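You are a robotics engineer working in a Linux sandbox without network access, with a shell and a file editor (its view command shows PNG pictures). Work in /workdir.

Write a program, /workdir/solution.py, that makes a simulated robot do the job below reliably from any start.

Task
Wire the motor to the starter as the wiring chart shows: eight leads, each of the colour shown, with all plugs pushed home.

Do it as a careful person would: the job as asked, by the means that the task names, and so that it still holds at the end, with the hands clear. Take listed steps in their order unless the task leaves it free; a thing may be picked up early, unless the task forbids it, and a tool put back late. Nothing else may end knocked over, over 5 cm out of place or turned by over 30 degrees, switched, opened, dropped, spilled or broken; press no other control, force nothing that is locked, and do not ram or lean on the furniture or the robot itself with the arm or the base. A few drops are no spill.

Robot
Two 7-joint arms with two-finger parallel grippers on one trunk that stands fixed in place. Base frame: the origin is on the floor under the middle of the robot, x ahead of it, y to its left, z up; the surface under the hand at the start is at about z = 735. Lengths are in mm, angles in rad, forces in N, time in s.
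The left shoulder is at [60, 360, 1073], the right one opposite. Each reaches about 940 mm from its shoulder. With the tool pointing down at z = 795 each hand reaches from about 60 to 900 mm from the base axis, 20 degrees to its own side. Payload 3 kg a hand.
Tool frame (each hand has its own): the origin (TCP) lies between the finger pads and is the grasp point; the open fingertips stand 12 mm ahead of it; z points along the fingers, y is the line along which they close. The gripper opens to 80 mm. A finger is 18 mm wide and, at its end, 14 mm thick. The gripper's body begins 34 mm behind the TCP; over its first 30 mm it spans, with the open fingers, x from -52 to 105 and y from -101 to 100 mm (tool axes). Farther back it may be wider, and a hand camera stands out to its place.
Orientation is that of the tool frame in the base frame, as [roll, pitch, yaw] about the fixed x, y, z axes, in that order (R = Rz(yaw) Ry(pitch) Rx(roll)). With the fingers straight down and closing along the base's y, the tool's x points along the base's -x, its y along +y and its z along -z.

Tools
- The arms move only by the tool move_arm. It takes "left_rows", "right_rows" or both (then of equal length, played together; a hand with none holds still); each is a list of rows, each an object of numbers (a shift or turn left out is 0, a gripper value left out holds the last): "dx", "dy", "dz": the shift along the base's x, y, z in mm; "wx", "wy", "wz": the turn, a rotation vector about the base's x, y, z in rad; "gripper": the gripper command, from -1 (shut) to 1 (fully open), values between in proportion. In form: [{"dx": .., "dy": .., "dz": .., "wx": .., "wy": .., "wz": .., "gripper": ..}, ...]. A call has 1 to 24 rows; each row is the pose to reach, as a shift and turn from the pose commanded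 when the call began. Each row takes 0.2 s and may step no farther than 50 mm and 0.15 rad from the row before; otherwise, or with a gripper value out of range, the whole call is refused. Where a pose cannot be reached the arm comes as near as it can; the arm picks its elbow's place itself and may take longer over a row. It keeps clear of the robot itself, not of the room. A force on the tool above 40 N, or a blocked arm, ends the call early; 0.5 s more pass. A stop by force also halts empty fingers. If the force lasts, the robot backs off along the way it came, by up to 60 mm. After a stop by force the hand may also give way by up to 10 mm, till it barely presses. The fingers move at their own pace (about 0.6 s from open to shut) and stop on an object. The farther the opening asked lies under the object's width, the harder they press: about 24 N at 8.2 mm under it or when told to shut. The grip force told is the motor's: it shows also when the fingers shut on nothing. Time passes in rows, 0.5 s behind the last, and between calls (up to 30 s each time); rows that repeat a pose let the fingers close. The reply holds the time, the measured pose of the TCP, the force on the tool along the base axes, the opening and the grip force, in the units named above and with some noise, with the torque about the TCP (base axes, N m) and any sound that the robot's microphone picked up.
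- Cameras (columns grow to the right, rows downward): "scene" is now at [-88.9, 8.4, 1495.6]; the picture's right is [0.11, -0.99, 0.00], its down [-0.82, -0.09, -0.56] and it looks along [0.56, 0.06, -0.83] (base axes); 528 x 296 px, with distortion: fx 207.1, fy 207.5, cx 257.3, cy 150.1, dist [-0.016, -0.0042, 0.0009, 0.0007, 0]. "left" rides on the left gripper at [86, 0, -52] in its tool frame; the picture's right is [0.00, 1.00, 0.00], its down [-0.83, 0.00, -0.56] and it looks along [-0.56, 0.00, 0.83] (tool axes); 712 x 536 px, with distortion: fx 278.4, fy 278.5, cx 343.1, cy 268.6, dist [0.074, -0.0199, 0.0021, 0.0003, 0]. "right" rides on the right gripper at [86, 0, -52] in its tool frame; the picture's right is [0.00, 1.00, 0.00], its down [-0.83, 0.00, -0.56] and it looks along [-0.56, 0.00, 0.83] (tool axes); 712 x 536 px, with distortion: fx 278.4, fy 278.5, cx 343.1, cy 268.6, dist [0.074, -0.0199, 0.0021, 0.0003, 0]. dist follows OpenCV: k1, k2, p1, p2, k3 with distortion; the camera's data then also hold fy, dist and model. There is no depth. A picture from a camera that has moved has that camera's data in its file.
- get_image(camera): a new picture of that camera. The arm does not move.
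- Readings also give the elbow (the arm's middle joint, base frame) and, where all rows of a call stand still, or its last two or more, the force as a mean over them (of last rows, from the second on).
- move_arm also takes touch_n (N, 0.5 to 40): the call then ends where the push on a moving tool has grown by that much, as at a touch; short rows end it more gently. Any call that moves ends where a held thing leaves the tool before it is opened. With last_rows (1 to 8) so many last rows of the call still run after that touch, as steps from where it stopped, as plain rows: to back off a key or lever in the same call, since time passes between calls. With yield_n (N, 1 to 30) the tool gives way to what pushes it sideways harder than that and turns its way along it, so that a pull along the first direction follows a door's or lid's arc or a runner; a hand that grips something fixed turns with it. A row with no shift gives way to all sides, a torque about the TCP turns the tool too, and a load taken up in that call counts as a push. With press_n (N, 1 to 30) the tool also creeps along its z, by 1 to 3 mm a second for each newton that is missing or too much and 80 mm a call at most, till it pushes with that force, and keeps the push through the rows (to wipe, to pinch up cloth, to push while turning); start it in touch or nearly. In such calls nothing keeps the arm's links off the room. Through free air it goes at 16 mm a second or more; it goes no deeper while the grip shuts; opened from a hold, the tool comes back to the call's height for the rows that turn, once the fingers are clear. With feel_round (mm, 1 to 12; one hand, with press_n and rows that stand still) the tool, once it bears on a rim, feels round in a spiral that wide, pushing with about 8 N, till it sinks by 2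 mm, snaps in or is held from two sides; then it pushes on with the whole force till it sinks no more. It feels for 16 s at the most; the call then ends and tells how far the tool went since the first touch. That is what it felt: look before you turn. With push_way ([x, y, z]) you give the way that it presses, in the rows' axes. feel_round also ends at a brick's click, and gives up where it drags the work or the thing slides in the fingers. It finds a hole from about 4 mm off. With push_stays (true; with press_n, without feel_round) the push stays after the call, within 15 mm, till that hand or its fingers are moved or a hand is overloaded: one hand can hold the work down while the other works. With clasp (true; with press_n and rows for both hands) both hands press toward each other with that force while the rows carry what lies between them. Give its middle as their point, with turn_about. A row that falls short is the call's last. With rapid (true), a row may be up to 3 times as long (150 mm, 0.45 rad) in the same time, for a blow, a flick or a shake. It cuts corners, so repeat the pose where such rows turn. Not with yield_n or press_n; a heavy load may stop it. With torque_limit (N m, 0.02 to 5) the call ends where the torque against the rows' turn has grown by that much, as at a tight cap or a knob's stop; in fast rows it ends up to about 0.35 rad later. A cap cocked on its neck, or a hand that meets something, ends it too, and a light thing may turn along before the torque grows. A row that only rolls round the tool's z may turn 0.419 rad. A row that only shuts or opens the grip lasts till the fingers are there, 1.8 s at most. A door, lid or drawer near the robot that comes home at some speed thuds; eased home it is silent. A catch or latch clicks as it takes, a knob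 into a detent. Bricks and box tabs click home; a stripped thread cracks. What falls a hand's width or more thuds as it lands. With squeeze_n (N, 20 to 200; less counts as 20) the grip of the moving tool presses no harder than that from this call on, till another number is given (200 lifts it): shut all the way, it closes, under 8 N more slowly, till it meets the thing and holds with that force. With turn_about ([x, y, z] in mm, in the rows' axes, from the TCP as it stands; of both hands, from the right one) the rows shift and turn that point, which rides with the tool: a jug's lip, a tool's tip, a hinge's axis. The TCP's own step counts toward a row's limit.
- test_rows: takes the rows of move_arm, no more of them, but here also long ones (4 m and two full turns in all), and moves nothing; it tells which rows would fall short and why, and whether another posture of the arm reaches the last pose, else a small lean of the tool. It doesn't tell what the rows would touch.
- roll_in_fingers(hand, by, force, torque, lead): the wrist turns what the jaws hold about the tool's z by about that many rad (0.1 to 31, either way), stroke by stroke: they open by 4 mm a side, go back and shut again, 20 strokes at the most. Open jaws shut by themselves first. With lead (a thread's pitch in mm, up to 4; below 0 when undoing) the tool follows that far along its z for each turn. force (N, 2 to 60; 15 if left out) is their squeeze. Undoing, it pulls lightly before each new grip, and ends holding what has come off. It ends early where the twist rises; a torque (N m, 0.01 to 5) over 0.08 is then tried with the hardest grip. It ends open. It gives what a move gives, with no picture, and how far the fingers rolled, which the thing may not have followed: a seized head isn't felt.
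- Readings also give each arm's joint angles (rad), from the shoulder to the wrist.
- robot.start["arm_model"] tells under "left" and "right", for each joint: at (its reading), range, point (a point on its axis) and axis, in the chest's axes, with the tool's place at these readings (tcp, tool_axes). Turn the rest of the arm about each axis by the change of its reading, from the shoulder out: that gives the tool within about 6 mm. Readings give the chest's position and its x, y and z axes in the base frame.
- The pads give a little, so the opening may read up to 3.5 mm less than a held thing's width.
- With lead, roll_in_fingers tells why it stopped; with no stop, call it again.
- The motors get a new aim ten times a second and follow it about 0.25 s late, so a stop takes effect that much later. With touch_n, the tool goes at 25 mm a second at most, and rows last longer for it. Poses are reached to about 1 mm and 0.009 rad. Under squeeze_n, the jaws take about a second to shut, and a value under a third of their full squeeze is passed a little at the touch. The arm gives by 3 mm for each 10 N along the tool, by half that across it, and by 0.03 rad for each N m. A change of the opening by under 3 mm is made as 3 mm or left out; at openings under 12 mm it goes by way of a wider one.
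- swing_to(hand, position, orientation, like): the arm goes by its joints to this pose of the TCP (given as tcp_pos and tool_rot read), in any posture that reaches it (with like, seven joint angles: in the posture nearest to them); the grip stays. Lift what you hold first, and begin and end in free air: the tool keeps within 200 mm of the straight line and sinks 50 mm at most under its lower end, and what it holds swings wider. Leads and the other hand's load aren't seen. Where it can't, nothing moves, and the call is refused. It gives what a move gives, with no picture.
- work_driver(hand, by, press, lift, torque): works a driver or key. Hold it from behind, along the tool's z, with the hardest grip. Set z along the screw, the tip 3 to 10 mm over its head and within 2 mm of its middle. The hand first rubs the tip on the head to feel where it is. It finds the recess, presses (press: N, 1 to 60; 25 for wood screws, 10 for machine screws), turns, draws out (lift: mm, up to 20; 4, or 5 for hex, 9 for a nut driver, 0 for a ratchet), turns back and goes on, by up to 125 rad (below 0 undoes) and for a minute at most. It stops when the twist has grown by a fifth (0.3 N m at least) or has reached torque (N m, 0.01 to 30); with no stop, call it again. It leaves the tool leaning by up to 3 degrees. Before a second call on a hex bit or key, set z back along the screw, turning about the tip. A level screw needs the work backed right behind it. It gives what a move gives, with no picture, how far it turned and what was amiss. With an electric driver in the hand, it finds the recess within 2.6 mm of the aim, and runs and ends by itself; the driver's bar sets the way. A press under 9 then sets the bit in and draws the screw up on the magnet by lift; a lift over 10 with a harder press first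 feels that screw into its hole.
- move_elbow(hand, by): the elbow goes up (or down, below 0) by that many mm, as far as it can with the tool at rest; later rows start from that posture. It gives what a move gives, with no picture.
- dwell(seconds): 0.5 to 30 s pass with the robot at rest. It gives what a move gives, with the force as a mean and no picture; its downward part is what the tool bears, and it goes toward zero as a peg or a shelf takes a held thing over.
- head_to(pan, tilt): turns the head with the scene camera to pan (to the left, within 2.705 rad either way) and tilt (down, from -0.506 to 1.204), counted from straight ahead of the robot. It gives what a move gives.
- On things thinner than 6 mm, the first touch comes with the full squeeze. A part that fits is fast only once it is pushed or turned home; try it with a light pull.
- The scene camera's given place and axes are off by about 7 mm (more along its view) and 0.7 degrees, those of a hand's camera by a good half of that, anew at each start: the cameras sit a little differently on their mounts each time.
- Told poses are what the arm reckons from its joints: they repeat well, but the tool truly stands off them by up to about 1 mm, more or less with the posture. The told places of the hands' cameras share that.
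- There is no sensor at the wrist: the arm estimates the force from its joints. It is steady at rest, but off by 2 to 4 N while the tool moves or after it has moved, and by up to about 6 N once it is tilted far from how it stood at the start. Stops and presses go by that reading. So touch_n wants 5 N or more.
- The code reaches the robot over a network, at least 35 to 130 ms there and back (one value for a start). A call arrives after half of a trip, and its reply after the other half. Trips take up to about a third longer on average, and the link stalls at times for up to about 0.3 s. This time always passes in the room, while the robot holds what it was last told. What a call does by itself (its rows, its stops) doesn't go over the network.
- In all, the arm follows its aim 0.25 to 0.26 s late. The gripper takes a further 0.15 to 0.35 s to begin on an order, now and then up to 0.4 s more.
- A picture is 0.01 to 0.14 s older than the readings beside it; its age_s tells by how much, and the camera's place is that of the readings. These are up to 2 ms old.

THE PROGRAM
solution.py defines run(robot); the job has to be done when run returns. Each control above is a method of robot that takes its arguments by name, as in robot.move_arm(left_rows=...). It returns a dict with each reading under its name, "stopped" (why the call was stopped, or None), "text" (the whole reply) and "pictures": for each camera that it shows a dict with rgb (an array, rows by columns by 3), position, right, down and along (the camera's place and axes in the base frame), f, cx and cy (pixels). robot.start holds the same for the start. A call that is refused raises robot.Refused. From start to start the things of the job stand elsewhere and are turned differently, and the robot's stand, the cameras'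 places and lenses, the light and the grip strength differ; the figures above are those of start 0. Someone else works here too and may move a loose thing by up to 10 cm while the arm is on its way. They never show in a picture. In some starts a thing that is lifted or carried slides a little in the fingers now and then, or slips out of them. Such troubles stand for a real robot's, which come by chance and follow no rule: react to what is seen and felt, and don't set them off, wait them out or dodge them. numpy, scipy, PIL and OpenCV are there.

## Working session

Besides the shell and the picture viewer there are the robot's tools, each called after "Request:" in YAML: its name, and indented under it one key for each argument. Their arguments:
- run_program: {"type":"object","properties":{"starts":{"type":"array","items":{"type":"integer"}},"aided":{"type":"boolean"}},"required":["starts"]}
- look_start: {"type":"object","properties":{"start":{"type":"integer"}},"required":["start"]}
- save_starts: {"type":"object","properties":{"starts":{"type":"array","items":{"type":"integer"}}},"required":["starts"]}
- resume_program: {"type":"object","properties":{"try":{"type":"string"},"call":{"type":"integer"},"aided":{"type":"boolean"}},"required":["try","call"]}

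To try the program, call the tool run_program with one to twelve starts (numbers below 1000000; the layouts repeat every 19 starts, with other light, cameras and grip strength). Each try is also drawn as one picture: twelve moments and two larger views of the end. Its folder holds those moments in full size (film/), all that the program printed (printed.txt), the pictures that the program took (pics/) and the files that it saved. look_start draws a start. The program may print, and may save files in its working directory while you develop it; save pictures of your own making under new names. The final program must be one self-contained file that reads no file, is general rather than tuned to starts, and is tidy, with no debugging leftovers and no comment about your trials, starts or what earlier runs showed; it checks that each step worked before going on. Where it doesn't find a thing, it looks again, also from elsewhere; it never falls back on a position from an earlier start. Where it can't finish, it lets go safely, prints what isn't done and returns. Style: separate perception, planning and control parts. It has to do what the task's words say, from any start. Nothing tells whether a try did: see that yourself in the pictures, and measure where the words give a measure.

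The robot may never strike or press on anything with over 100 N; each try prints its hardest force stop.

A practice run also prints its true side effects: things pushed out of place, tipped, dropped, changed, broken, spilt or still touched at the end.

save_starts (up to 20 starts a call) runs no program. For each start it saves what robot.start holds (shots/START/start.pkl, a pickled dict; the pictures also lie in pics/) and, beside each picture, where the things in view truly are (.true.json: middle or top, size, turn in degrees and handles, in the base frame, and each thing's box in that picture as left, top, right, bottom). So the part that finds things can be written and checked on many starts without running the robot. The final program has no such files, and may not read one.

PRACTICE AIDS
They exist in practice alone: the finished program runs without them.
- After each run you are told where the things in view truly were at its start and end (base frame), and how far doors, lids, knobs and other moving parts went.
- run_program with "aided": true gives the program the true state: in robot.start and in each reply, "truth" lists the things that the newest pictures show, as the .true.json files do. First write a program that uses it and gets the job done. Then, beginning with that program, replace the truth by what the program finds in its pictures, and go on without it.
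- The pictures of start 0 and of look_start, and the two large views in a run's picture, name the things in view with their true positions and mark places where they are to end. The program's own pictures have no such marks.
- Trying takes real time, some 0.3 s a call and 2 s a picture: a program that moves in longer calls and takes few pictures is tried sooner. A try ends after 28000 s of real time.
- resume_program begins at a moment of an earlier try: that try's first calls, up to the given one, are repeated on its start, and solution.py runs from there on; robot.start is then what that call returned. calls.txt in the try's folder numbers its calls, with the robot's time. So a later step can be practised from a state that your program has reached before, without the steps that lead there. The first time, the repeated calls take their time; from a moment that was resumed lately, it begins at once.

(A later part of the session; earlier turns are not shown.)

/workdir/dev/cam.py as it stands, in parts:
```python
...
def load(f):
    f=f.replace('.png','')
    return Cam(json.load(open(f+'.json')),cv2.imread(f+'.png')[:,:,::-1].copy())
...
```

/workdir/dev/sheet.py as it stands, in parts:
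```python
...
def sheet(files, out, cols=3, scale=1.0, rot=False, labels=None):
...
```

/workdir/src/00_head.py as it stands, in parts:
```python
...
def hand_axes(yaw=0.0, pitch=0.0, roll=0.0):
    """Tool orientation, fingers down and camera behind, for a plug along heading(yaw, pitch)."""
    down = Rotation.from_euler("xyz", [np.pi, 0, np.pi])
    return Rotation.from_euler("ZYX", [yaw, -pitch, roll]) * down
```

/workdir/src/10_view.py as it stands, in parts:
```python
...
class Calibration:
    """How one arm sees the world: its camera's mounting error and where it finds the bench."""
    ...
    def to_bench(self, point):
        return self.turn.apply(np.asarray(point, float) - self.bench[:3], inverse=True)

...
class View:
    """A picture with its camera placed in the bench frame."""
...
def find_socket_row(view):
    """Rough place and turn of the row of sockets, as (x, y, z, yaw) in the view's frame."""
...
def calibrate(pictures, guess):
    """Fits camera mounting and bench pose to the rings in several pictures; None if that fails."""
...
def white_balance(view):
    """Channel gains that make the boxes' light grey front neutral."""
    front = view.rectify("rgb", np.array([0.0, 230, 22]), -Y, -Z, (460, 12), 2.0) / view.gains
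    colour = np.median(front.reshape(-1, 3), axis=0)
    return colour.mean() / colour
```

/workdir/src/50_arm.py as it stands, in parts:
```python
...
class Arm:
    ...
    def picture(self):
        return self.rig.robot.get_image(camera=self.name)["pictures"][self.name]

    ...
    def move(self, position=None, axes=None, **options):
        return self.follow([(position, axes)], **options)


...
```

```bash
cd /workdir && cat dev/explib.py dev/sheet.py dev/cam.py dev/vl.py; cat tmp/e.py; cat shots/0/pics/*scene*.true.json | head -c 3500
```

```text
import numpy as np, pickle, time
from scipy.spatial.transform import Rotation as Rot
D=Rot.from_euler('xyz',[np.pi,0,np.pi])
def Rz(deg): return Rot.from_euler('z',deg,degrees=True)
def Ry(deg): return Rot.from_euler('y',deg,degrees=True)
def Rx(deg): return Rot.from_euler('x',deg,degrees=True)
class X:
    def __init__(s,robot):
        s.robot=robot; s.r=robot.start; s.n=0; s.log=[]
        if 'left_tcp_pos' not in s.r: s.r=robot.dwell(seconds=0.5)
    def pose(s,h):
        return np.array(s.r[h+'_tcp_pos']),Rot.from_euler('xyz',s.r[h+'_tool_rot'])
    def show(s,h,tag=''):
        r=s.r
        extra=[l for l in r['text'].split('\n') if not l.startswith(('time_s','left','right','chest','head'))]
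        print(tag,r['time_s'],h,r[h+'_tcp_pos'],r[h+'_tool_rot'],'F',r[h+'_ft_force'],'gap',r[h+'_finger_gap'],r[h+'_gripper_force'],r['stopped'],extra)
    def go(s,h,p=None,R=None,g=None,step=40,hold=0,tag='',**kw):
        p0,R0=s.pose(h)
        d=np.zeros(3) if p is None else np.array(p)-p0; w=np.zeros(3) if R is None else (R*R0.inv()).as_rotvec()
        s.rel(h,d,w,g,step,hold,tag,**kw)
    def rel(s,h,d=(0,0,0),w=(0,0,0),g=None,step=40,hold=0,tag='',**kw):
        d=np.array(d,float); w=np.array(w,float)
        n=int(max(1,np.ceil(np.linalg.norm(d)/step),np.ceil(np.linalg.norm(w)/0.12)))
        rows=[]
        for i in range(1,n+1+hold):
            a=min(1,i/n); row=dict(dx=d[0]*a,dy=d[1]*a,dz=d[2]*a,wx=w[0]*a,wy=w[1]*a,wz=w[2]*a)
            if g is not None: row['gripper']=g
            rows.append(row)
        s.r=s.robot.move_arm(**{h+'_rows':rows},**kw); s.show(h,tag)
    def pic(s,c,tag=''):
        r=s.robot.get_image(camera=c); s.n+=1
        p=r['pictures'][c]; s.log.append((tag,c,p,{k:v for k,v in s.r.items() if k!='pictures'},r.get('truth')))
        pickle.dump(s.log,open('log.pkl','wb'))
        print('PIC',len(s.log)-1,tag,c)
        return p
import sys, cv2, numpy as np
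def sheet(files, out, cols=3, scale=1.0, rot=False, labels=None):
    ims=[]
    for i,f in enumerate(files):
        im=cv2.imread(f) if isinstance(f,str) else f
        if rot: im=cv2.rotate(im,cv2.ROTATE_180)
        im=cv2.resize(im,None,fx=scale,fy=scale,interpolation=cv2.INTER_AREA if scale<1 else cv2.INTER_CUBIC)
        cv2.putText(im,str(labels[i] if labels else i),(5,20),cv2.FONT_HERSHEY_SIMPLEX,0.6,(0,255,255),2)
        ims.append(im)
    h=max(i.shape[0] for i in ims); w=max(i.shape[1] for i in ims)
    rows=(len(ims)+cols-1)//cols
    S=np.zeros((rows*h,cols*w,3),np.uint8)
    for k,im in enumerate(ims):
        S[k//cols*h:k//cols*h+im.shape[0],k%cols*w:k%cols*w+im.shape[1]]=im
    cv2.imwrite(out,S)
import json, cv2, numpy as np
class Cam:
    def __init__(s,d,rgb=None):
        s.p=np.array(d['position'],float); s.R=np.array([d['right'],d['down'],d['along']],float)
        s.K=np.array([[d['f'],0,d['cx']],[0,d['fy'],d['cy']],[0,0,1.]]); s.D=np.array(d['dist'],float); s.rgb=rgb
    def proj(s,P):
        P=np.asarray(P,float); q=(P.reshape(-1,3)-s.p)@s.R.T
        x=q[:,0]/q[:,2]; y=q[:,1]/q[:,2]; r2=x*x+y*y; k1,k2,p1,p2,k3=s.D
        f=1+k1*r2+k2*r2*r2
        u=(x*f+2*p1*x*y+p2*(r2+2*x*x))*s.K[0,0]+s.K[0,2]; v=(y*f+p1*(r2+2*y*y)+2*p2*x*y)*s.K[1,1]+s.K[1,2]
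        return np.stack([u,v],-1).reshape(P.shape[:-1]+(2,))
    def ray(s,uv):
        n=cv2.undistortPointsIter(np.asarray(uv,float).reshape(-1,1,2),s.K,s.D,None,None,(3,50,1e-9)).reshape(-1,2)
        d=np.c_[n,np.ones(len(n))]@s.R
        return d/np.linalg.norm(d,axis=1,keepdims=True)
def load(f):
    f=f.replace('.png','')
    return Cam(json.load(open(f+'.json')),cv2.imread(f+'.png')[:,:,::-1].copy())
def ortho(c,o,u,v,w,h,s=1):
    U,V=np.meshgrid(np.arange(int(w*s))/s,np.arange(int(h*s))/s)
    P=np.array(o,float)+U[...,None]*np.array(u,float)+V[...,None]*np.array(v,float)
    uv=c.proj(P).astype(np.float32)
    return cv2.remap(c.rgb,uv[...,0],uv[...,1],cv2.INTER_CUBIC)
import sys,pickle,glob; sys.path.insert(0,'/workdir/dev')
from sheet import *
def lastrun(): return sorted(glob.glob('/workdir/runs/*'))[-1]
def getlog(run=None): return pickle.load(open((run or lastrun())+'/log.pkl','rb'))
if __name__=='__main__':
    L=getlog(); idx=eval(sys.argv[1]) if len(sys.argv)>1 else range(len(L))
    cols=int(sys.argv[2]) if len(sys.argv)>2 else 3; sc=float(sys.argv[3]) if len(sys.argv)>3 else 0.8
    crop=eval(sys.argv[4]) if len(sys.argv)>4 else None
    ims=[]
    for i in idx:
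        im=L[i][2]['rgb'][:,:,::-1]
        if L[i][1]!='scene': im=im[::-1,::-1]
        if crop: im=im[crop[1]:crop[3],crop[0]:crop[2]]
        ims.append(im.copy())
    sheet(ims,'/workdir/tmp/s0.png',cols,sc,False,[f'{i} {L[i][0]} {L[i][1]}' for i in idx])
def run(robot):
    x=X(robot); h='right'
    x.go('left',[400,500,1000],D)
    x.go(h,[400,-250,950],D)
    def plugs():
        x.pic(h,'look'); t=x.log[-1][4]; t=t['things'] if isinstance(t,dict) else t
        return [p for p in t if p['name']=='yellow plug' and p['centre'][1]<-100]
    P=plugs(); print(P)
    for rep in range(5):
        if not P: break
        p=min(P,key=lambda p:p['centre'][1])
        a=p['yaw']-90; ax=Rz(a).apply([1,0,0]); c=np.array(p['centre'])-ax*4
        x.go(h,c+[0,0,60],Rz(a)*D,g=-0.35,hold=2)
        Q=plugs(); print('hover',[(q['centre'],q['yaw']) for q in Q])
        if not Q: break
        p=min(Q,key=lambda q:np.linalg.norm(np.array(q['centre'])-p['centre']))
        a=p['yaw']-90; ax=Rz(a).apply([1,0,0]); c=np.array(p['centre'])-ax*4
        x.go(h,c+[0,0,7.5],Rz(a)*D,step=15,hold=1)
        x.rel(h,g=-1,hold=1,tag='shut'); x.pic(h,'shut')
        for k,d in enumerate([[0,0,100],[0,0,150],[0,-60,0],[0,60,0],[0,0,-150],[0,0,-80]]):
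            x.rel(h,d,step=25,tag='carry')
            if k in (1,5): x.pic(h,'carry%d'%k)
            if x.r[h+'_finger_gap']<5: break
        if x.r[h+'_finger_gap']>5: x.go(h,c+[0,0,9],step=15)
        x.rel(h,g=-0.35,hold=2)
        x.go(h,[c[0]-40,c[1]+30,900],D)
        P=plugs()
{"time_s": 0.0, "things": [{"name": "red patch lead", "centre": [355.0, 338.0, 739.0], "corners": [[290.0, 359.0, 737.0], [289.0, 312.0, 740.0], [446.0, 308.0, 741.0], [442.0, 380.0, 741.0]], "top_z": 741.0, "box": [181, 145, 204, 178]}, {"name": "red plug", "centre": [467.0, 382.0, 741.0], "size": [12.0, 12.0, 53.0], "yaw": 94.0, "tilt": 90, "foot_top_z": [734.0, 747.0]}, {"name": "red plug", "centre": [471.0, 310.0, 741.0], "size": [12.0, 12.0, 53.0], "yaw": 94.0, "tilt": 90, "foot_top_z": [734.0, 748.0]}, {"name": "yellow patch lead", "centre": [289.0, -204.0, 733.0], "corners": [[224.0, -191.0, 723.0], [227.0, -238.0, 724.0], [382.0, -223.0, 741.0], [370.0, -153.0, 741.0]], "top_z": 741.0, "box": [306, 169, 331, 209]}, {"name": "yellow plug", "centre": [395.0, -148.0, 741.0], "size": [12.0, 12.0, 53.0], "yaw": 100.0, "tilt": 90, "foot_top_z": [735.0, 747.0], "box": [304, 159, 308, 170]}, {"name": "yellow plug", "centre": [407.0, -219.0, 741.0], "size": [12.0, 12.0, 53.0], "yaw": 100.0, "tilt": 90, "foot_top_z": [734.0, 748.0], "box": [320, 158, 324, 169]}, {"name": "blue patch lead", "centre": [392.0, 290.0, 738.0], "corners": [[328.0, 307.0, 737.0], [332.0, 254.0, 737.0], [485.0, 269.0, 741.0], [473.0, 340.0, 741.0]], "top_z": 741.0, "box": [195, 139, 215, 171]}, {"name": "blue plug", "centre": [498.0, 344.0, 741.0], "size": [12.0, 12.0, 53.0], "yaw": 99.0, "tilt": 90, "foot_top_z": [735.0, 747.0]}, {"name": "blue plug", "centre": [510.0, 273.0, 741.0], "size": [12.0, 12.0, 53.0], "yaw":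 99.0, "tilt": 90, "foot_top_z": [735.0, 747.0]}, {"name": "yellow patch lead", "centre": [374.0, 180.0, 738.0], "corners": [[309.0, 198.0, 737.0], [309.0, 151.0, 737.0], [466.0, 153.0, 741.0], [458.0, 225.0, 741.0]], "top_z": 741.0, "box": [220, 145, 239, 178]}, {"name": "yellow plug", "centre": [484.0, 227.0, 741.0], "size": [12.0, 12.0, 53.0], "yaw": 96.0, "tilt": 90, "foot_top_z": [735.0, 747.0]}, {"name": "yellow plug", "centre": [491.0, 156.0, 741.0], "size": [12.0, 12.0, 53.0], "yaw": 96.0, "tilt": 90, "foot_top_z": [735.0, 747.0]}, {"name": "blue patch lead", "centre": [323.0, -6.0, 737.0], "corners": [[258.0, -7.0, 730.0], [280.0, -59.0, 735.0], [418.0, 0.0, 741.0], [387.0, 67.0, 742.0]], "top_z": 742.0, "box": [256, 157, 285, 193]}, {"name": "blue plug", "centre": [410.0, 78.0, 741.0], "size": [12.0, 12.0, 53.0], "yaw": 116.0, "tilt": 88, "foot_top_z": [733.0, 749.0]}, {"name": "blue plug", "centre": [440.0, 12.0, 741.0], "size": [12.0, 12.0, 53.0], "yaw": 116.0, "tilt": 90, "foot_top_z": [734.0, 748.0]}, {"name": "red patch lead", "centre": [401.0, -122.0, 738.0], "corners": [[332.0, -140.0, 737.0], [488.0, -163.0, 741.0], [492.0, -91.0, 741.0], [339.0, -93.0, 737.0]], "top_z": 741.0, "box": [290, 145, 309, 179]}]}
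```

View /workdir/start0/pics/000_right.png

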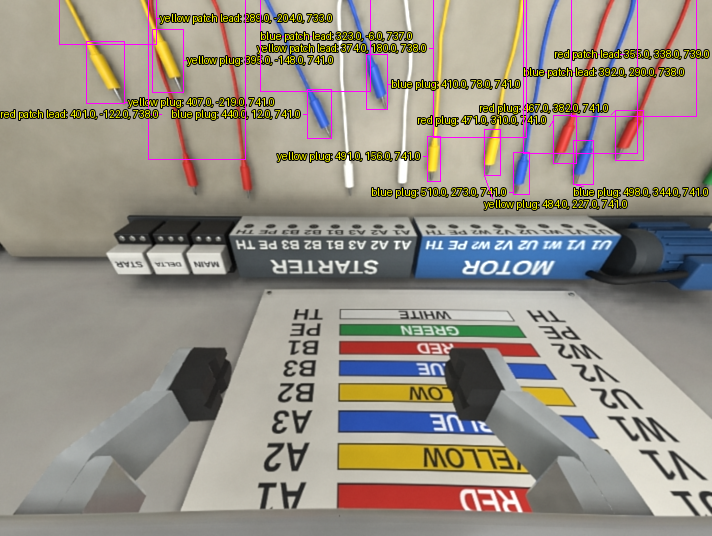

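```bash
cd /workdir && python3 -c "
import sys; sys.path.insert(0,'dev')
from sheet import *
import glob
fs=[glob.glob(f'shots/{i}/pics/*scene.png')[0] for i in (0,1,2,3,5,6,7,9,10,12,15,17)]
sheet(fs,'tmp/s0.png',3,1.2,False,[0,1,2,3,5,6,7,9,10,12,15,17])
"
```

```text
(no output)
```

View /workdir/tmp/s0.png

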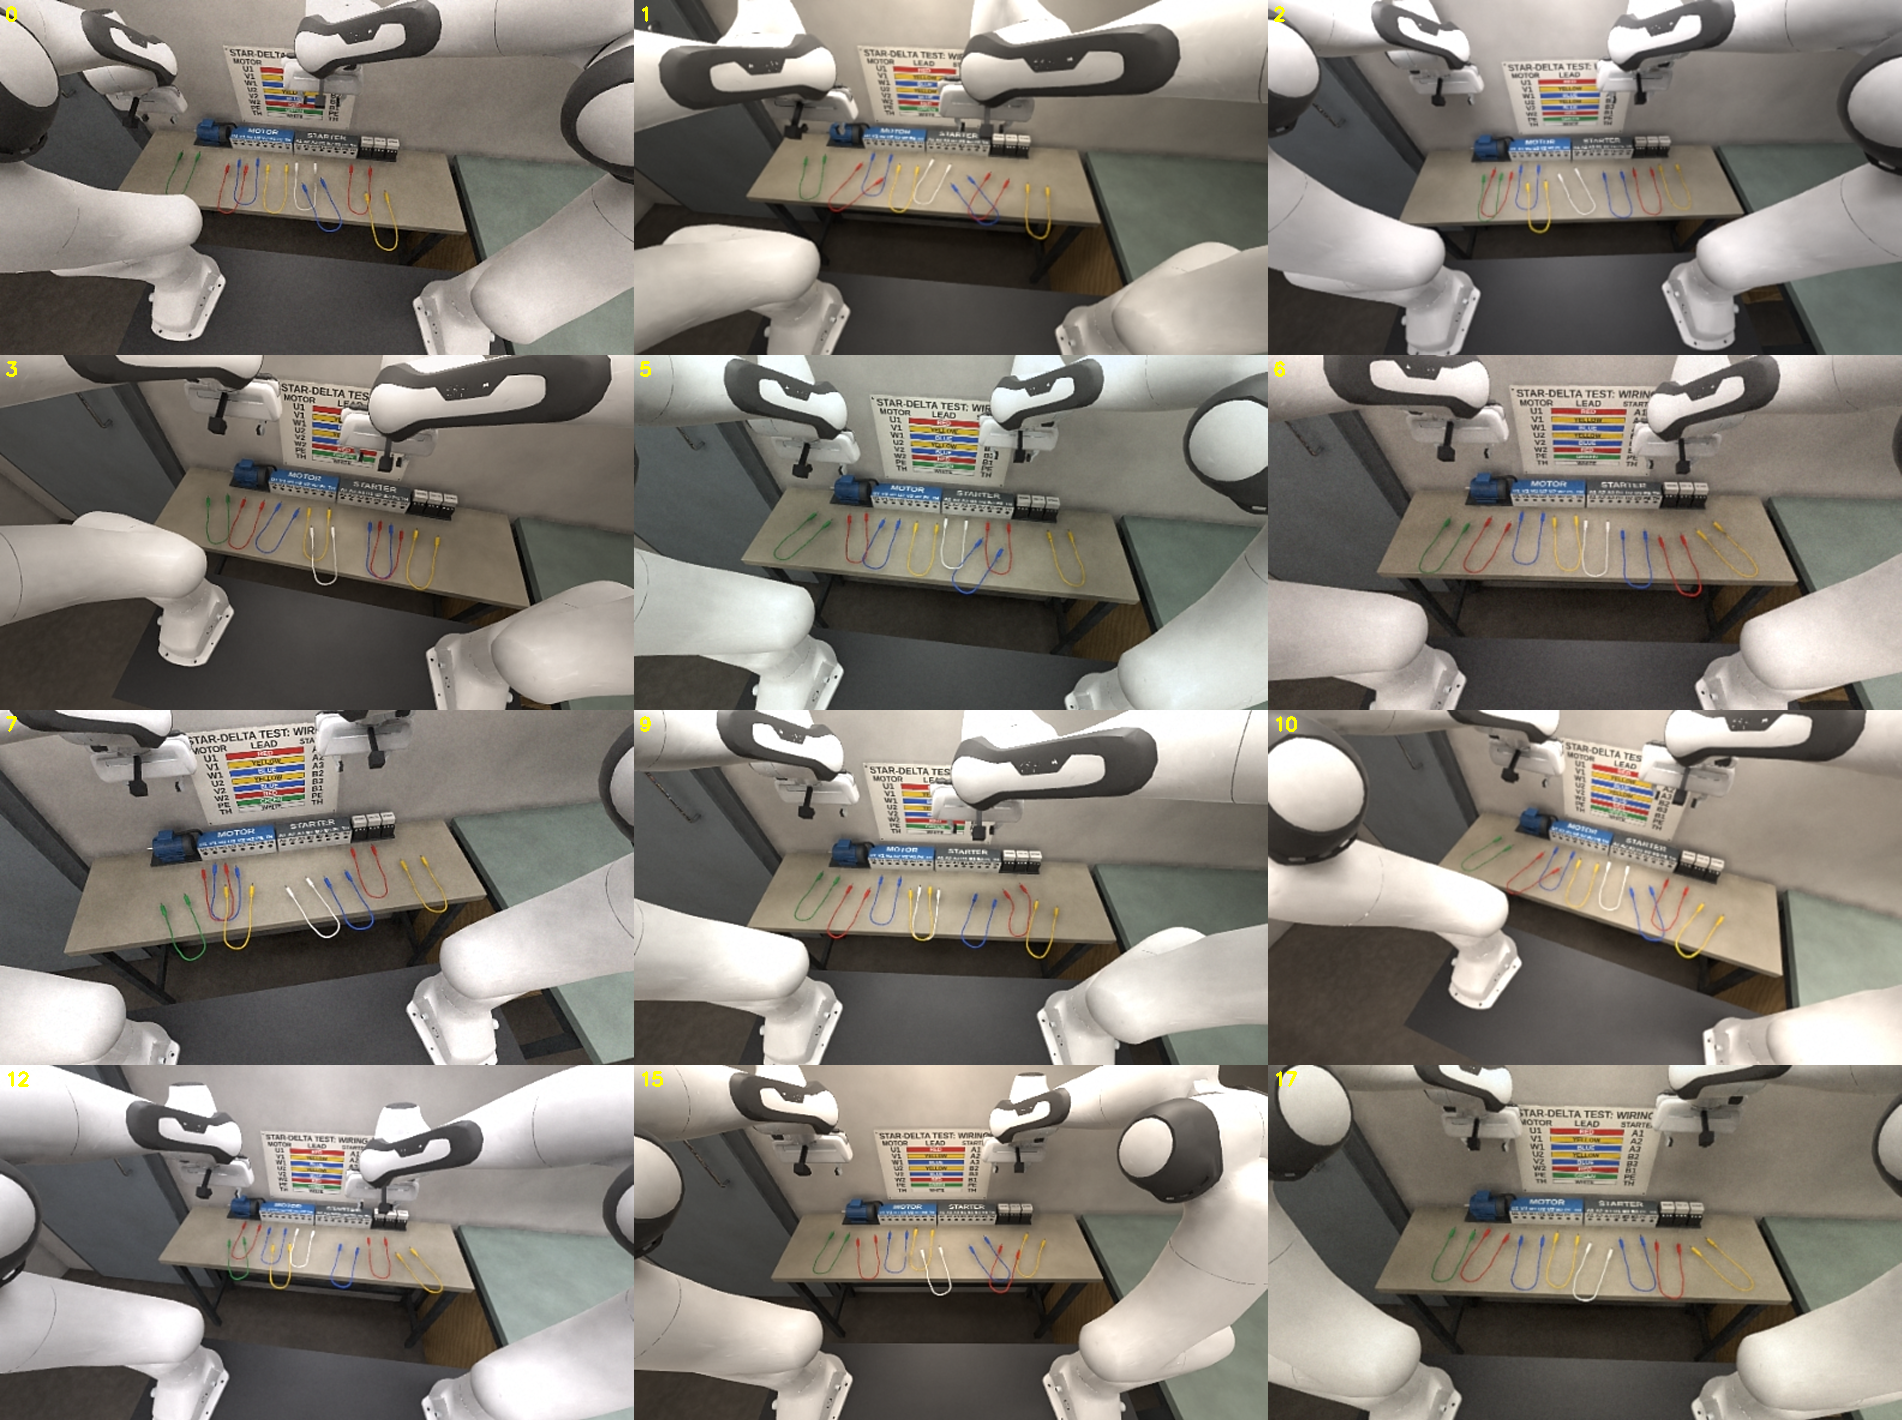

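```bash
cd /workdir && python3 - <<'E'
import pickle
for i in range(19):
    s=pickle.load(open(f'shots/{i}/start.pkl','rb'))
    print(i,s['left_tcp_pos'],s['left_tool_rot'],s['right_tcp_pos'],s['right_tool_rot'],s['chest position'])
print([k for k in s])
E
cat > dev/build.py <<'E'
import sys,glob
parts=[open(f).read().rstrip('\n') for f in sorted(glob.glob('/workdir/src/*.py'))]
parts+=[open(f).read().rstrip('\n') for f in sys.argv[1:]]
open('/workdir/solution.py','w').write('\n\n\n'.join(parts)+'\n')
open('/workdir/dev/sol.py','w').write('\n\n\n'.join(parts[:len(parts)-len(sys.argv[1:])])+'\n')
compile(open('/workdir/solution.py').read(),'solution.py','exec')
E
cat > tmp/e.py <<'E'
import pickle
def run(robot):
    rig=Rig(robot); log={}; out=open('dev.txt','w')
    def P(*a): print(*a,file=out,flush=True)
    def save(): pickle.dump(log,open('log.pkl','wb'))
    def go(arm,p,R,**k):
        ok=arm.move(p,R,**k); e=np.linalg.norm(arm.position-p); a=(arm.axes*R.inv()).magnitude()
        P(arm.name,np.round(p),ok,'err %.1f %.3f'%(e,a),rig.readings['stopped'])
    def home(arm): go(arm,arm.calibration.to_bench([380,arm.side*480,1050]),hand_axes(),opening=80)
    home(rig.left); home(rig.right)
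    go(rig.left,np.array([380,100,215.]),hand_axes(0,np.radians(25)))
    pic=rig.left.picture(); log['look']=pic
    row=find_socket_row(View(pic,rig.left.calibration)); P(row); save()
    if row is None: print('no row'); return
    guess=Calibration(bench=row+[0,0,TABLE_HEIGHT,0])
    poses=[(-170,0,150,0,10,0),(-100,0,60,0,0,0),(-130,50,90,-25,0,0),(-130,-30,90,25,0,0),(-110,0,140,0,-20,0),(-140,0,130,0,0,18),(-140,0,130,0,0,-18)]
    for arm in rig.arms:
        arm.calibration=guess; pics=[]
        for x,y,z,*a in poses:
            go(arm,np.array([x,y*arm.side+arm.side*110,z],float),hand_axes(*np.radians(a)))
            pics.append(arm.picture())
        log[arm.name+'_cal']=pics
        cal=calibrate(pics,guess); P(cal); save()
        if cal is None: print('no cal',arm.name); cal=guess
        cal.gains=white_balance(View(pics[0],cal)); arm.calibration=cal
        log[arm.name]=(cal.mount,cal.bench,cal.gains)
        if arm.side>0:
            go(arm,np.array([-200,0,260.]),hand_axes(0,np.radians(50))); log['chart']=arm.picture()
        log[arm.name+'_survey']=[]
        for y in (130,420):
            go(arm,np.array([-200,arm.side*y,220.]),hand_axes())
            r=robot.get_image(camera=arm.name); log[arm.name+'_survey'].append((r['pictures'][arm.name],r.get('truth')))
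        home(arm)
    for rows in ([dict(dx=600,dy=400,dz=-200)],[dict(dx=100,dy=100,dz=-200)]):
        r=robot.test_rows(right_rows=rows); P({k:v for k,v in r.items()})
    save()
E
cat >> src/10_view.py <<'E'
E
python3 dev/build.py tmp/e.py
```

```text
0 [436.1, 512.2, 1003.3] [3.141, 0.0, -3.14] [483.7, 37.0, 1070.0] [3.141, 0.0, -3.141] [0.0, -0.0, 1072.9]
1 [399.4, 349.7, 1077.1] [3.141, 0.0, 3.142] [408.3, -41.8, 1099.7] [3.141, 0.0, 3.141] [-0.1, 0.1, 1073.1]
2 [583.9, 359.5, 1028.0] [3.14, 0.0, 3.14] [513.2, -184.0, 1070.7] [-3.14, 0.0, -3.14] [-0.1, -0.1, 1073.0]
3 [397.9, 278.2, 1105.8] [3.142, 0.0, -3.14] [407.3, -53.9, 1060.1] [3.141, 0.0, 3.141] [0.1, -0.2, 1072.7]
4 [478.1, 490.6, 1044.8] [3.141, 0.0, 3.14] [407.3, -50.9, 1105.2] [-3.142, 0.0, -3.142] [-0.1, -0.0, 1073.0]
5 [477.6, 377.8, 1026.4] [-3.142, 0.0, -3.141] [606.1, -113.2, 1013.7] [3.141, -0.002, 3.142] [-0.2, -0.0, 1073.0]
6 [470.7, 267.1, 1076.7] [3.142, 0.0, -3.139] [524.1, -215.4, 1008.5] [3.141, 0.0, 3.141] [0.1, -0.1, 1072.9]
7 [554.2, 244.0, 1072.3] [-3.141, 0.0, 3.142] [517.9, -217.4, 1108.1] [-3.142, 0.0, -3.141] [0.0, 0.1, 1073.1]
8 [545.7, 361.5, 1000.0] [-3.141, 0.0, -3.14] [480.0, -71.3, 1027.5] [-3.142, 0.0, -3.14] [0.0, -0.1, 1073.1]
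9 [509.8, 338.7, 1048.6] [3.142, 0.0, 3.142] [404.4, -66.6, 1091.4] [-3.141, 0.0, 3.141] [0.1, -0.2, 1073.1]
10 [457.3, 364.8, 1091.0] [-3.142, -0.002, 3.141] [484.5, -23.0, 1106.7] [-3.141, 0.0, 3.142] [0.1, -0.1, 1072.9]
11 [472.6, 332.5, 1089.7] [3.142, 0.002, 3.141] [575.0, -151.4, 1034.6] [-3.14, 0.0, -3.14] [0.1, -0.2, 1072.9]
12 [478.2, 342.2, 1071.4] [3.141, 0.0, -3.14] [516.5, -119.0, 1029.3] [-3.141, 0.0, -3.14] [-0.1, -0.0, 1073.0]
13 [454.8, 354.5, 1058.3] [3.142, 0.0, -3.141] [647.7, -39.5, 1009.1] [3.141, 0.002, -3.141] [0.0, -0.1, 1073.0]
14 [377.0, 356.8, 1065.4] [-3.141, 0.0, -3.14] [409.2, -34.1, 1109.3] [-3.142, 0.0, -3.142] [-0.1, 0.1, 1073.0]
15 [546.1, 370.9, 1094.1] [3.142, 0.0, -3.141] [660.1, -215.0, 1024.8] [-3.141, 0.0, 3.141] [0.0, -0.1, 1073.1]
16 [393.7, 348.5, 1080.7] [-3.14, 0.0, -3.14] [407.4, -51.0, 1107.3] [3.142, 0.0, 3.141] [-0.1, 0.1, 1073.1]
17 [643.7, 265.2, 1029.0] [3.141, 0.002, -3.14] [598.7, -265.2, 1085.2] [-3.142, 0.0, 3.142] [0.1, 0.1, 1073.2]
18 [519.0, 297.6, 1104.6] [3.142, -0.002, -3.14] [663.5, -112.5, 1008.9] [-3.141, 0.0, -3.142] [-0.1, 0.0, 1073.0]
['stopped', 'text', 'time_s', 'left_tcp_pos', 'left_tool_rot', 'left_ft_force', 'left_moment', 'left_finger_gap', 'left_gripper_force', 'left_joint angles', 'left_elbow', 'right_tcp_pos', 'right_tool_rot', 'right_ft_force', 'right_moment', 'right_finger_gap', 'right_gripper_force', 'right_joint angles', 'right_elbow', 'chest position', 'chest axes', 'head pan, tilt', 'pictures', 'arm_model']
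```

Request:
run_program:
  starts: [0,12]
  aided: true

```text
start 0: the program ran to its end; ended at 68 s after 46 calls; force stops 0; side effects: none; picture: runs/010_start0/film.png
truly, at the start (base frame, mm): red patch lead middle [355.0, 338.0, 739.0]; red plug middle [467.0, 382.0, 741.0], turned 94.0 degrees; red plug middle [471.0, 310.0, 741.0], turned 94.0 degrees; yellow patch lead middle [289.0, -204.0, 733.0]; yellow plug middle [395.0, -148.0, 741.0], turned 100.0 degrees; yellow plug middle [407.0, -219.0, 741.0], turned 100.0 degrees; blue patch lead middle [392.0, 290.0, 738.0]; blue plug middle [498.0, 344.0, 741.0], turned 99.0 degrees; blue plug middle [510.0, 273.0, 741.0], turned 99.0 degrees; yellow patch lead middle [374.0, 180.0, 738.0]; yellow plug middle [484.0, 227.0, 741.0], turned 96.0 degrees; yellow plug middle [491.0, 156.0, 741.0], turned 96.0 degrees; blue patch lead middle [323.0, -6.0, 737.0]; blue plug middle [410.0, 78.0, 741.0], turned 116.0 degrees; blue plug middle [440.0, 12.0, 741.0], turned 116.0 degrees; red patch lead middle [401.0, -122.0, 738.0]
truly, at the end (base frame, mm): red patch lead middle [355.0, 338.0, 739.0]; red plug middle [467.0, 382.0, 741.0], turned 94.0 degrees; red plug middle [471.0, 310.0, 741.0], turned 94.0 degrees; yellow patch lead middle [289.0, -204.0, 733.0]; yellow plug middle [395.0, -148.0, 741.0], turned 100.0 degrees; yellow plug middle [407.0, -219.0, 741.0], turned 100.0 degrees; blue patch lead middle [392.0, 290.0, 738.0]; blue plug middle [498.0, 344.0, 741.0], turned 99.0 degrees; blue plug middle [510.0, 273.0, 741.0], turned 99.0 degrees; yellow patch lead middle [374.0, 180.0, 738.0]; yellow plug middle [484.0, 227.0, 741.0], turned 96.0 degrees; yellow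 plug middle [491.0, 156.0, 741.0], turned 96.0 degrees; blue patch lead middle [323.0, -6.0, 737.0]; red patch lead middle [401.0, -122.0, 738.0]; red plug middle [517.0, -92.0, 741.0], turned 87.0 degrees; red plug middle [513.0, -164.0, 741.0], turned 87.0 degrees

start 12: the program ran to its end; ended at 67 s after 46 calls; force stops 0; side effects: none; picture: runs/010_start12/film.png
truly, at the start (base frame, mm): red patch lead middle [561.0, 376.0, 738.0]; red plug middle [678.0, 408.0, 741.0], turned 88.0 degrees; red plug middle [671.0, 335.0, 741.0], turned 91.0 degrees; yellow patch lead middle [487.0, -355.0, 737.0]; yellow plug middle [569.0, -268.0, 741.0], turned 120.0 degrees; yellow plug middle [604.0, -330.0, 741.0], turned 120.0 degrees; blue patch lead middle [547.0, 247.0, 738.0]; blue plug middle [659.0, 287.0, 741.0], turned 92.0 degrees; blue plug middle [662.0, 214.0, 741.0], turned 92.0 degrees; yellow patch lead middle [451.0, 195.0, 735.0]; yellow plug middle [558.0, 248.0, 741.0], turned 99.0 degrees; yellow plug middle [569.0, 178.0, 741.0], turned 99.0 degrees; blue patch lead middle [476.0, -48.0, 737.0]; blue plug middle [594.0, -32.0, 741.0], turned 80.0 degrees; blue plug middle [582.0, -102.0, 741.0], turned 80.0 degrees; red patch lead middle [533.0, -190.0, 738.0]
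truly, at the end (base frame, mm): red patch lead middle [561.0, 376.0, 738.0]; red plug middle [678.0, 408.0, 741.0], turned 88.0 degrees; red plug middle [671.0, 335.0, 741.0], turned 91.0 degrees; yellow patch lead middle [487.0, -355.0, 737.0]; yellow plug middle [569.0, -268.0, 741.0], turned 120.0 degrees; yellow plug middle [604.0, -330.0, 741.0], turned 120.0 degrees; blue patch lead middle [547.0, 247.0, 738.0]; blue plug middle [659.0, 287.0, 741.0], turned 92.0 degrees; blue plug middle [662.0, 214.0, 741.0], turned 92.0 degrees; yellow patch lead middle [451.0, 195.0, 735.0]; yellow plug middle [558.0, 248.0, 741.0], turned 99.0 degrees; yellow plug middle [569.0, 178.0, 741.0], turned 99.0 degrees; blue patch lead middle [476.0, -48.0, 737.0]; blue plug middle [594.0, -32.0, 741.0], turned 80.0 degrees; blue plug middle [582.0, -102.0, 741.0], turned 80.0 degrees; red patch lead middle [533.0, -190.0, 738.0]
```

```bash
cd /workdir && cat runs/010_start12/dev.txt | cut -c1-900; grep -A3 Calib runs/010_start0/dev.txt | cut -c1-300; python3 - <<'E'
import pickle,sys
sys.path.insert(0,'dev')
from sheet import *
L=pickle.load(open('runs/010_start12/log.pkl','rb'))
ims=[L['look'],L['chart']]+[p for p,t in L['left_survey']+L['right_survey']]
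sheet([p['rgb'][::-1,::-1,::-1].copy() for p in ims],'tmp/s0.png',3,0.9)
E
```

```text
left [380. 480. 315.] True err 0.6 0.003 None
right [ 380. -480.  315.] True err 1.1 0.003 None
left [380. 100. 215.] True err 0.5 0.002 None
[ 7.24000000e+02  8.60000000e+01  0.00000000e+00 -1.74532925e-02]
left [-170.  110.  150.] True err 0.7 0.004 None
left [-100.  110.   60.] True err 0.8 0.006 None
left [-130.  160.   90.] True err 0.7 0.004 None
left [-130.   80.   90.] True err 0.8 0.002 None
left [-110.  110.  140.] True err 1.2 0.004 None
left [-140.  110.  130.] True err 1.6 0.006 None
left [-140.  110.  130.] True err 1.3 0.005 None
Calibration(mount=array([-5.01294570e-01, -2.08427769e+00, -3.00639018e+00, -8.86341526e-03,
        1.19263290e-02, -1.98461503e-03]), bench=array([7.22666124e+02, 8.98873803e+01, 7.37031709e+02, 4.33854468e-03]), gains=array([1., 1., 1.]))
left [-200.    0.  260.] True err 0.4 0.005 None
left [-200.  130.  220.] True err 0.8 0.005 None
left [-200.  420.  220.] True err 1.0 0.003 None
left [-341.  392.  313.] True err 1.8 0.006 None
right [-170. -110.  150.] True err 0.2 0.003 None
right [-100. -110.   60.] True err 0.9 0.000 None
right [-130. -160.   90.] True err 1.3 0.009 None
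right [-130.  -80.   90.] True err 0.6 0.005 None
right [-110. -110.  140.] True err 0.5 0.005 None
right [-140. -110.  130.] True err 0.8 0.007 None
right [-140. -110.  130.] True err 0.6 0.004 None
Calibration(mount=array([ 4.27627967e+00, -3.10767388e-01, -2.13034186e+00, -5.07381179e-03,
        1.56565861e-03, -6.46657106e-03]), bench=array([ 7.21319726e+02,  9.13165326e+01,  7.37003520e+02, -6.85625336e-04]), gains=array([1., 1., 1.]))
right [-200. -130.  220.] True err 0.5 0.004 None
right [-200. -420.  220.] True err 0.3 0.004 None
right [-341. -572.  313.] True err 0.5 0.003 None
{'stopped': None, 'text': 'right hand would fall short: row 1 (row 1: the arm is stretched; short by 170.0 mm and 0.0 rad; no clear posture reaches the last pose from here)', 'right hand would fall short': 'row 1 (row 1: the arm is stretched; short by 170.0 mm and 0.0 rad; no clear posture reaches the last pose from here)', 'truth': [{'name': 'red patch lead', 'centre': [561.0, 376.0, 738.0], 'corners': [[495.0, 355.0, 741.0], [646.0, 335.0, 741.0], [652.0, 409.0, 741.0], [500.0, 406.0, 737.0]], 'top_z': 741.0}, {'name': 'red plug', 'centre': [678.0, 408.0, 741.0], 'size': [12.0, 12.0, 53.0], 'yaw': 88.0, 'tilt': 90, 'foot_top_z': [734.0, 748.0]}, {'name': 'red plug', 'centre': [671.0, 335.0, 741.0], 'size': [12.0, 12.0, 53.0], 'yaw': 91.0, 'tilt': 90, 'foot_top_z': [734.0, 748.0]}, {'name': 'yellow patch lead', 'centre': [487.0, -355.0, 737.0], 'corners': [[421.0, -365.0, 736.0], [440.0
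{'stopped': None, 'text': 'every row is in reach', 'every row is in reach': '', 'truth': [{'name': 'red patch lead', 'centre': [561.0, 376.0, 738.0], 'corners': [[495.0, 355.0, 741.0], [646.0, 335.0, 741.0], [652.0, 409.0, 741.0], [500.0, 406.0, 737.0]], 'top_z': 741.0}, {'name': 'red plug', 'centre': [678.0, 408.0, 741.0], 'size': [12.0, 12.0, 53.0], 'yaw': 88.0, 'tilt': 90, 'foot_top_z': [734.0, 748.0]}, {'name': 'red plug', 'centre': [671.0, 335.0, 741.0], 'size': [12.0, 12.0, 53.0], 'yaw': 91.0, 'tilt': 90, 'foot_top_z': [734.0, 748.0]}, {'name': 'yellow patch lead', 'centre': [487.0, -355.0, 737.0], 'corners': [[421.0, -365.0, 736.0], [440.0, -408.0, 737.0], [582.0, -343.0, 741.0], [546.0, -280.0, 741.0]], 'top_z': 741.0}, {'name': 'yellow plug', 'centre': [569.0, -268.0, 741.0], 'size': [12.0, 12.0, 53.0], 'yaw': 120.0, 'tilt': 90, 'foot_top_z': [735.0, 747.0]}, {'name': 'yellow pl
Calibration(mount=array([-1.45553103e+00,  1.18200904e-01, -2.94836222e+00,  2.12040017e-03,
       -8.87455357e-03, -2.78795281e-03]), bench=array([5.71684794e+02, 1.40282993e+02, 7.35944407e+02, 8.90383526e-04]), gains=array([1., 1., 1.]))
left [-200.    0.  260.] True err 0.7 0.008 None
left [-200.  130.  220.] True err 0.4 0.010 None
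--
Calibration(mount=array([ 1.53587971,  1.62984699, -1.63728072, -0.01002058,  0.00221984,
       -0.00338235]), bench=array([5.72753823e+02, 1.40142499e+02, 7.36044898e+02, 6.06426673e-04]), gains=array([1., 1., 1.]))
right [-200. -130.  220.] True err 0.9 0.004 None
right [-200. -420.  220.] True err 0.8 0.005 None
```

View /workdir/tmp/s0.png

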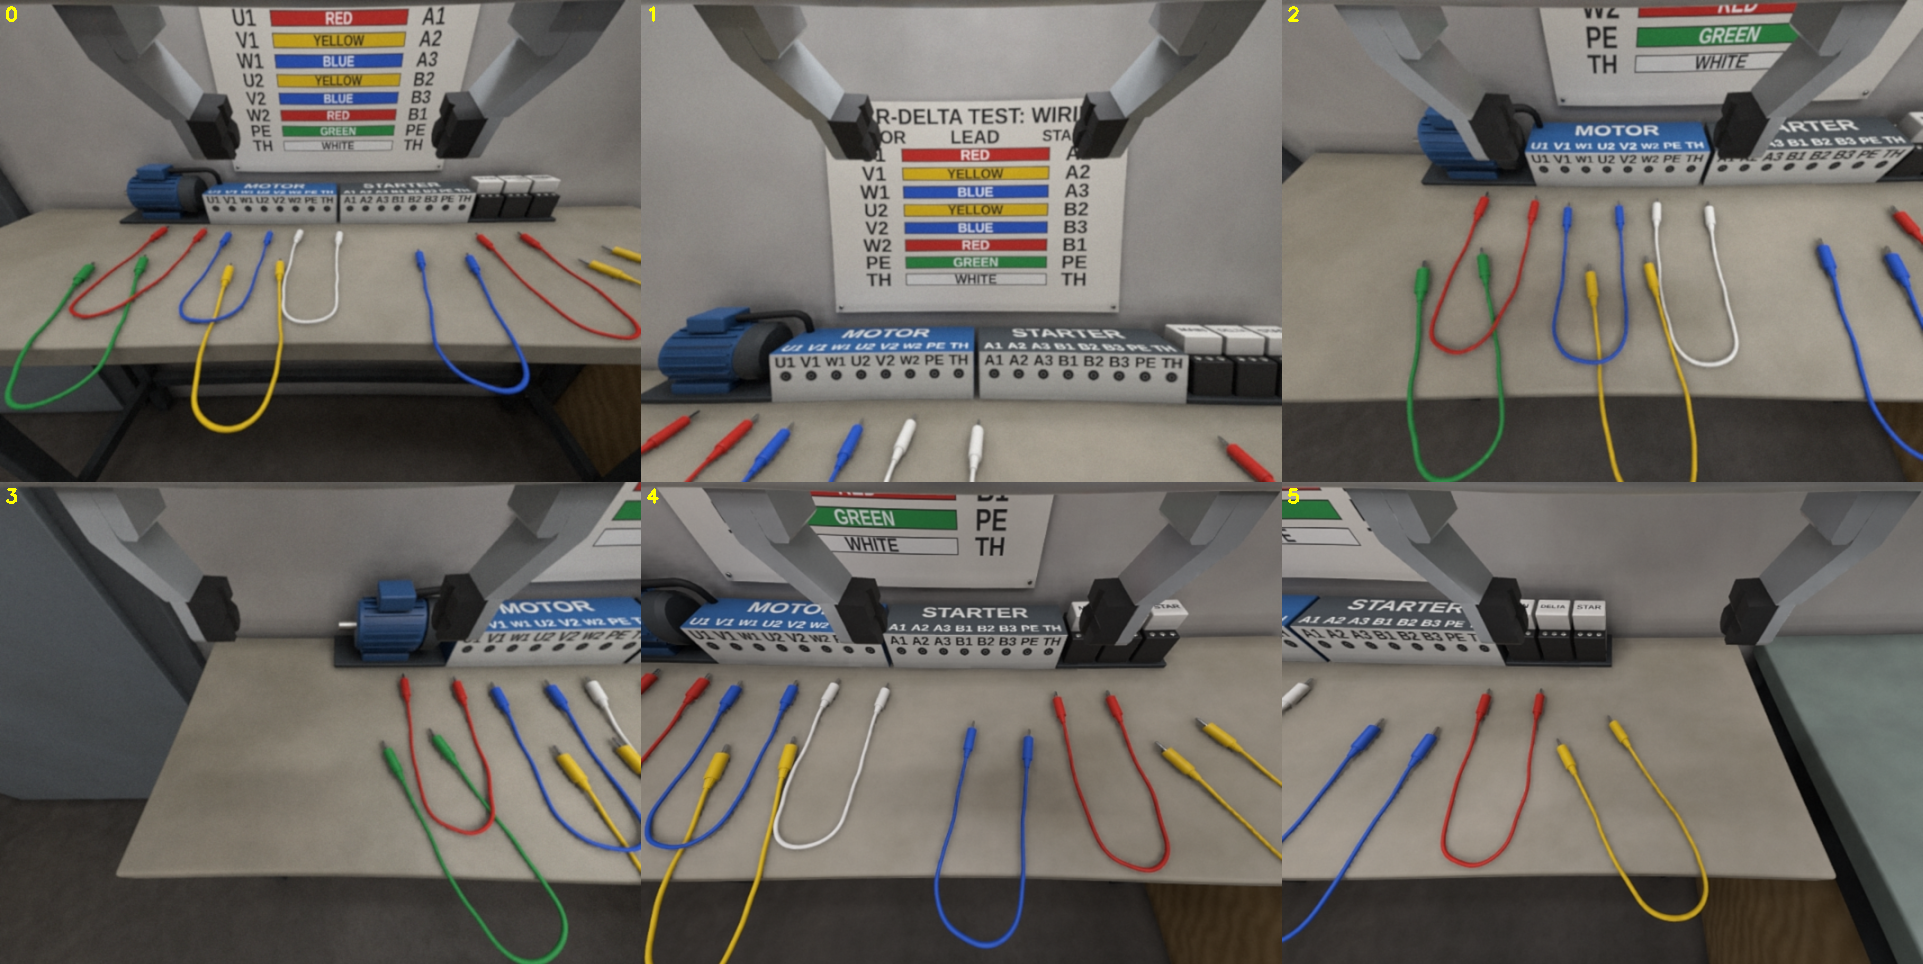

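```bash
cd /workdir && python3 - <<'E'
import pickle,sys
sys.path.insert(0,'dev')
from sheet import *
ims=[];lab=[]
for r in ('007_start0','009_start3','009_start7'):
    L=pickle.load(open(f'runs/{r}/log.pkl','rb'))
    print(r,[(i,l[0]) for i,l in enumerate(L)][:16])
    for i in (range(min(len(L),8)) if r[2]=='7' else (1,2)):
        im=L[i][2]['rgb'][::-1,::-1,::-1]
        y0=90 if L[i][0] not in('look','hover') else 200
        ims.append(im[y0:y0+170,290:450].copy()); lab.append(f'{r[2]} {i} {L[i][0]}')
sheet(ims,'tmp/s0.png',6,2,False,lab)
E
```

```text
007_start0 [(0, 'in (1, 0, 0, 0)'), (1, 'in (-2, 0, 0, 0)'), (2, 'in (0, 2, 0, 0)'), (3, 'in (0, -2, 0, 0)'), (4, 'in (3, 0, 0, 0)'), (5, 'in (0, 3, 0, 0)'), (6, 'in (0, -3, 0, 0)'), (7, 'in (0, 0, 5, 0)'), (8, 'in (0, 0, 0, -5)'), (9, 'in (0, 0, 0, 0)'), (10, 'out')]
009_start3 [(0, 'look'), (1, 'look'), (2, 'shut'), (3, 'carry1'), (4, 'carry5'), (5, 'look'), (6, 'look'), (7, 'shut'), (8, 'carry1'), (9, 'carry5'), (10, 'look'), (11, 'look'), (12, 'shut'), (13, 'carry1'), (14, 'carry5'), (15, 'look')]
009_start7 [(0, 'look'), (1, 'look'), (2, 'shut'), (3, 'carry1'), (4, 'carry5'), (5, 'look'), (6, 'look'), (7, 'shut'), (8, 'carry1'), (9, 'carry5'), (10, 'look'), (11, 'look'), (12, 'shut'), (13, 'carry1'), (14, 'carry5'), (15, 'look')]
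```

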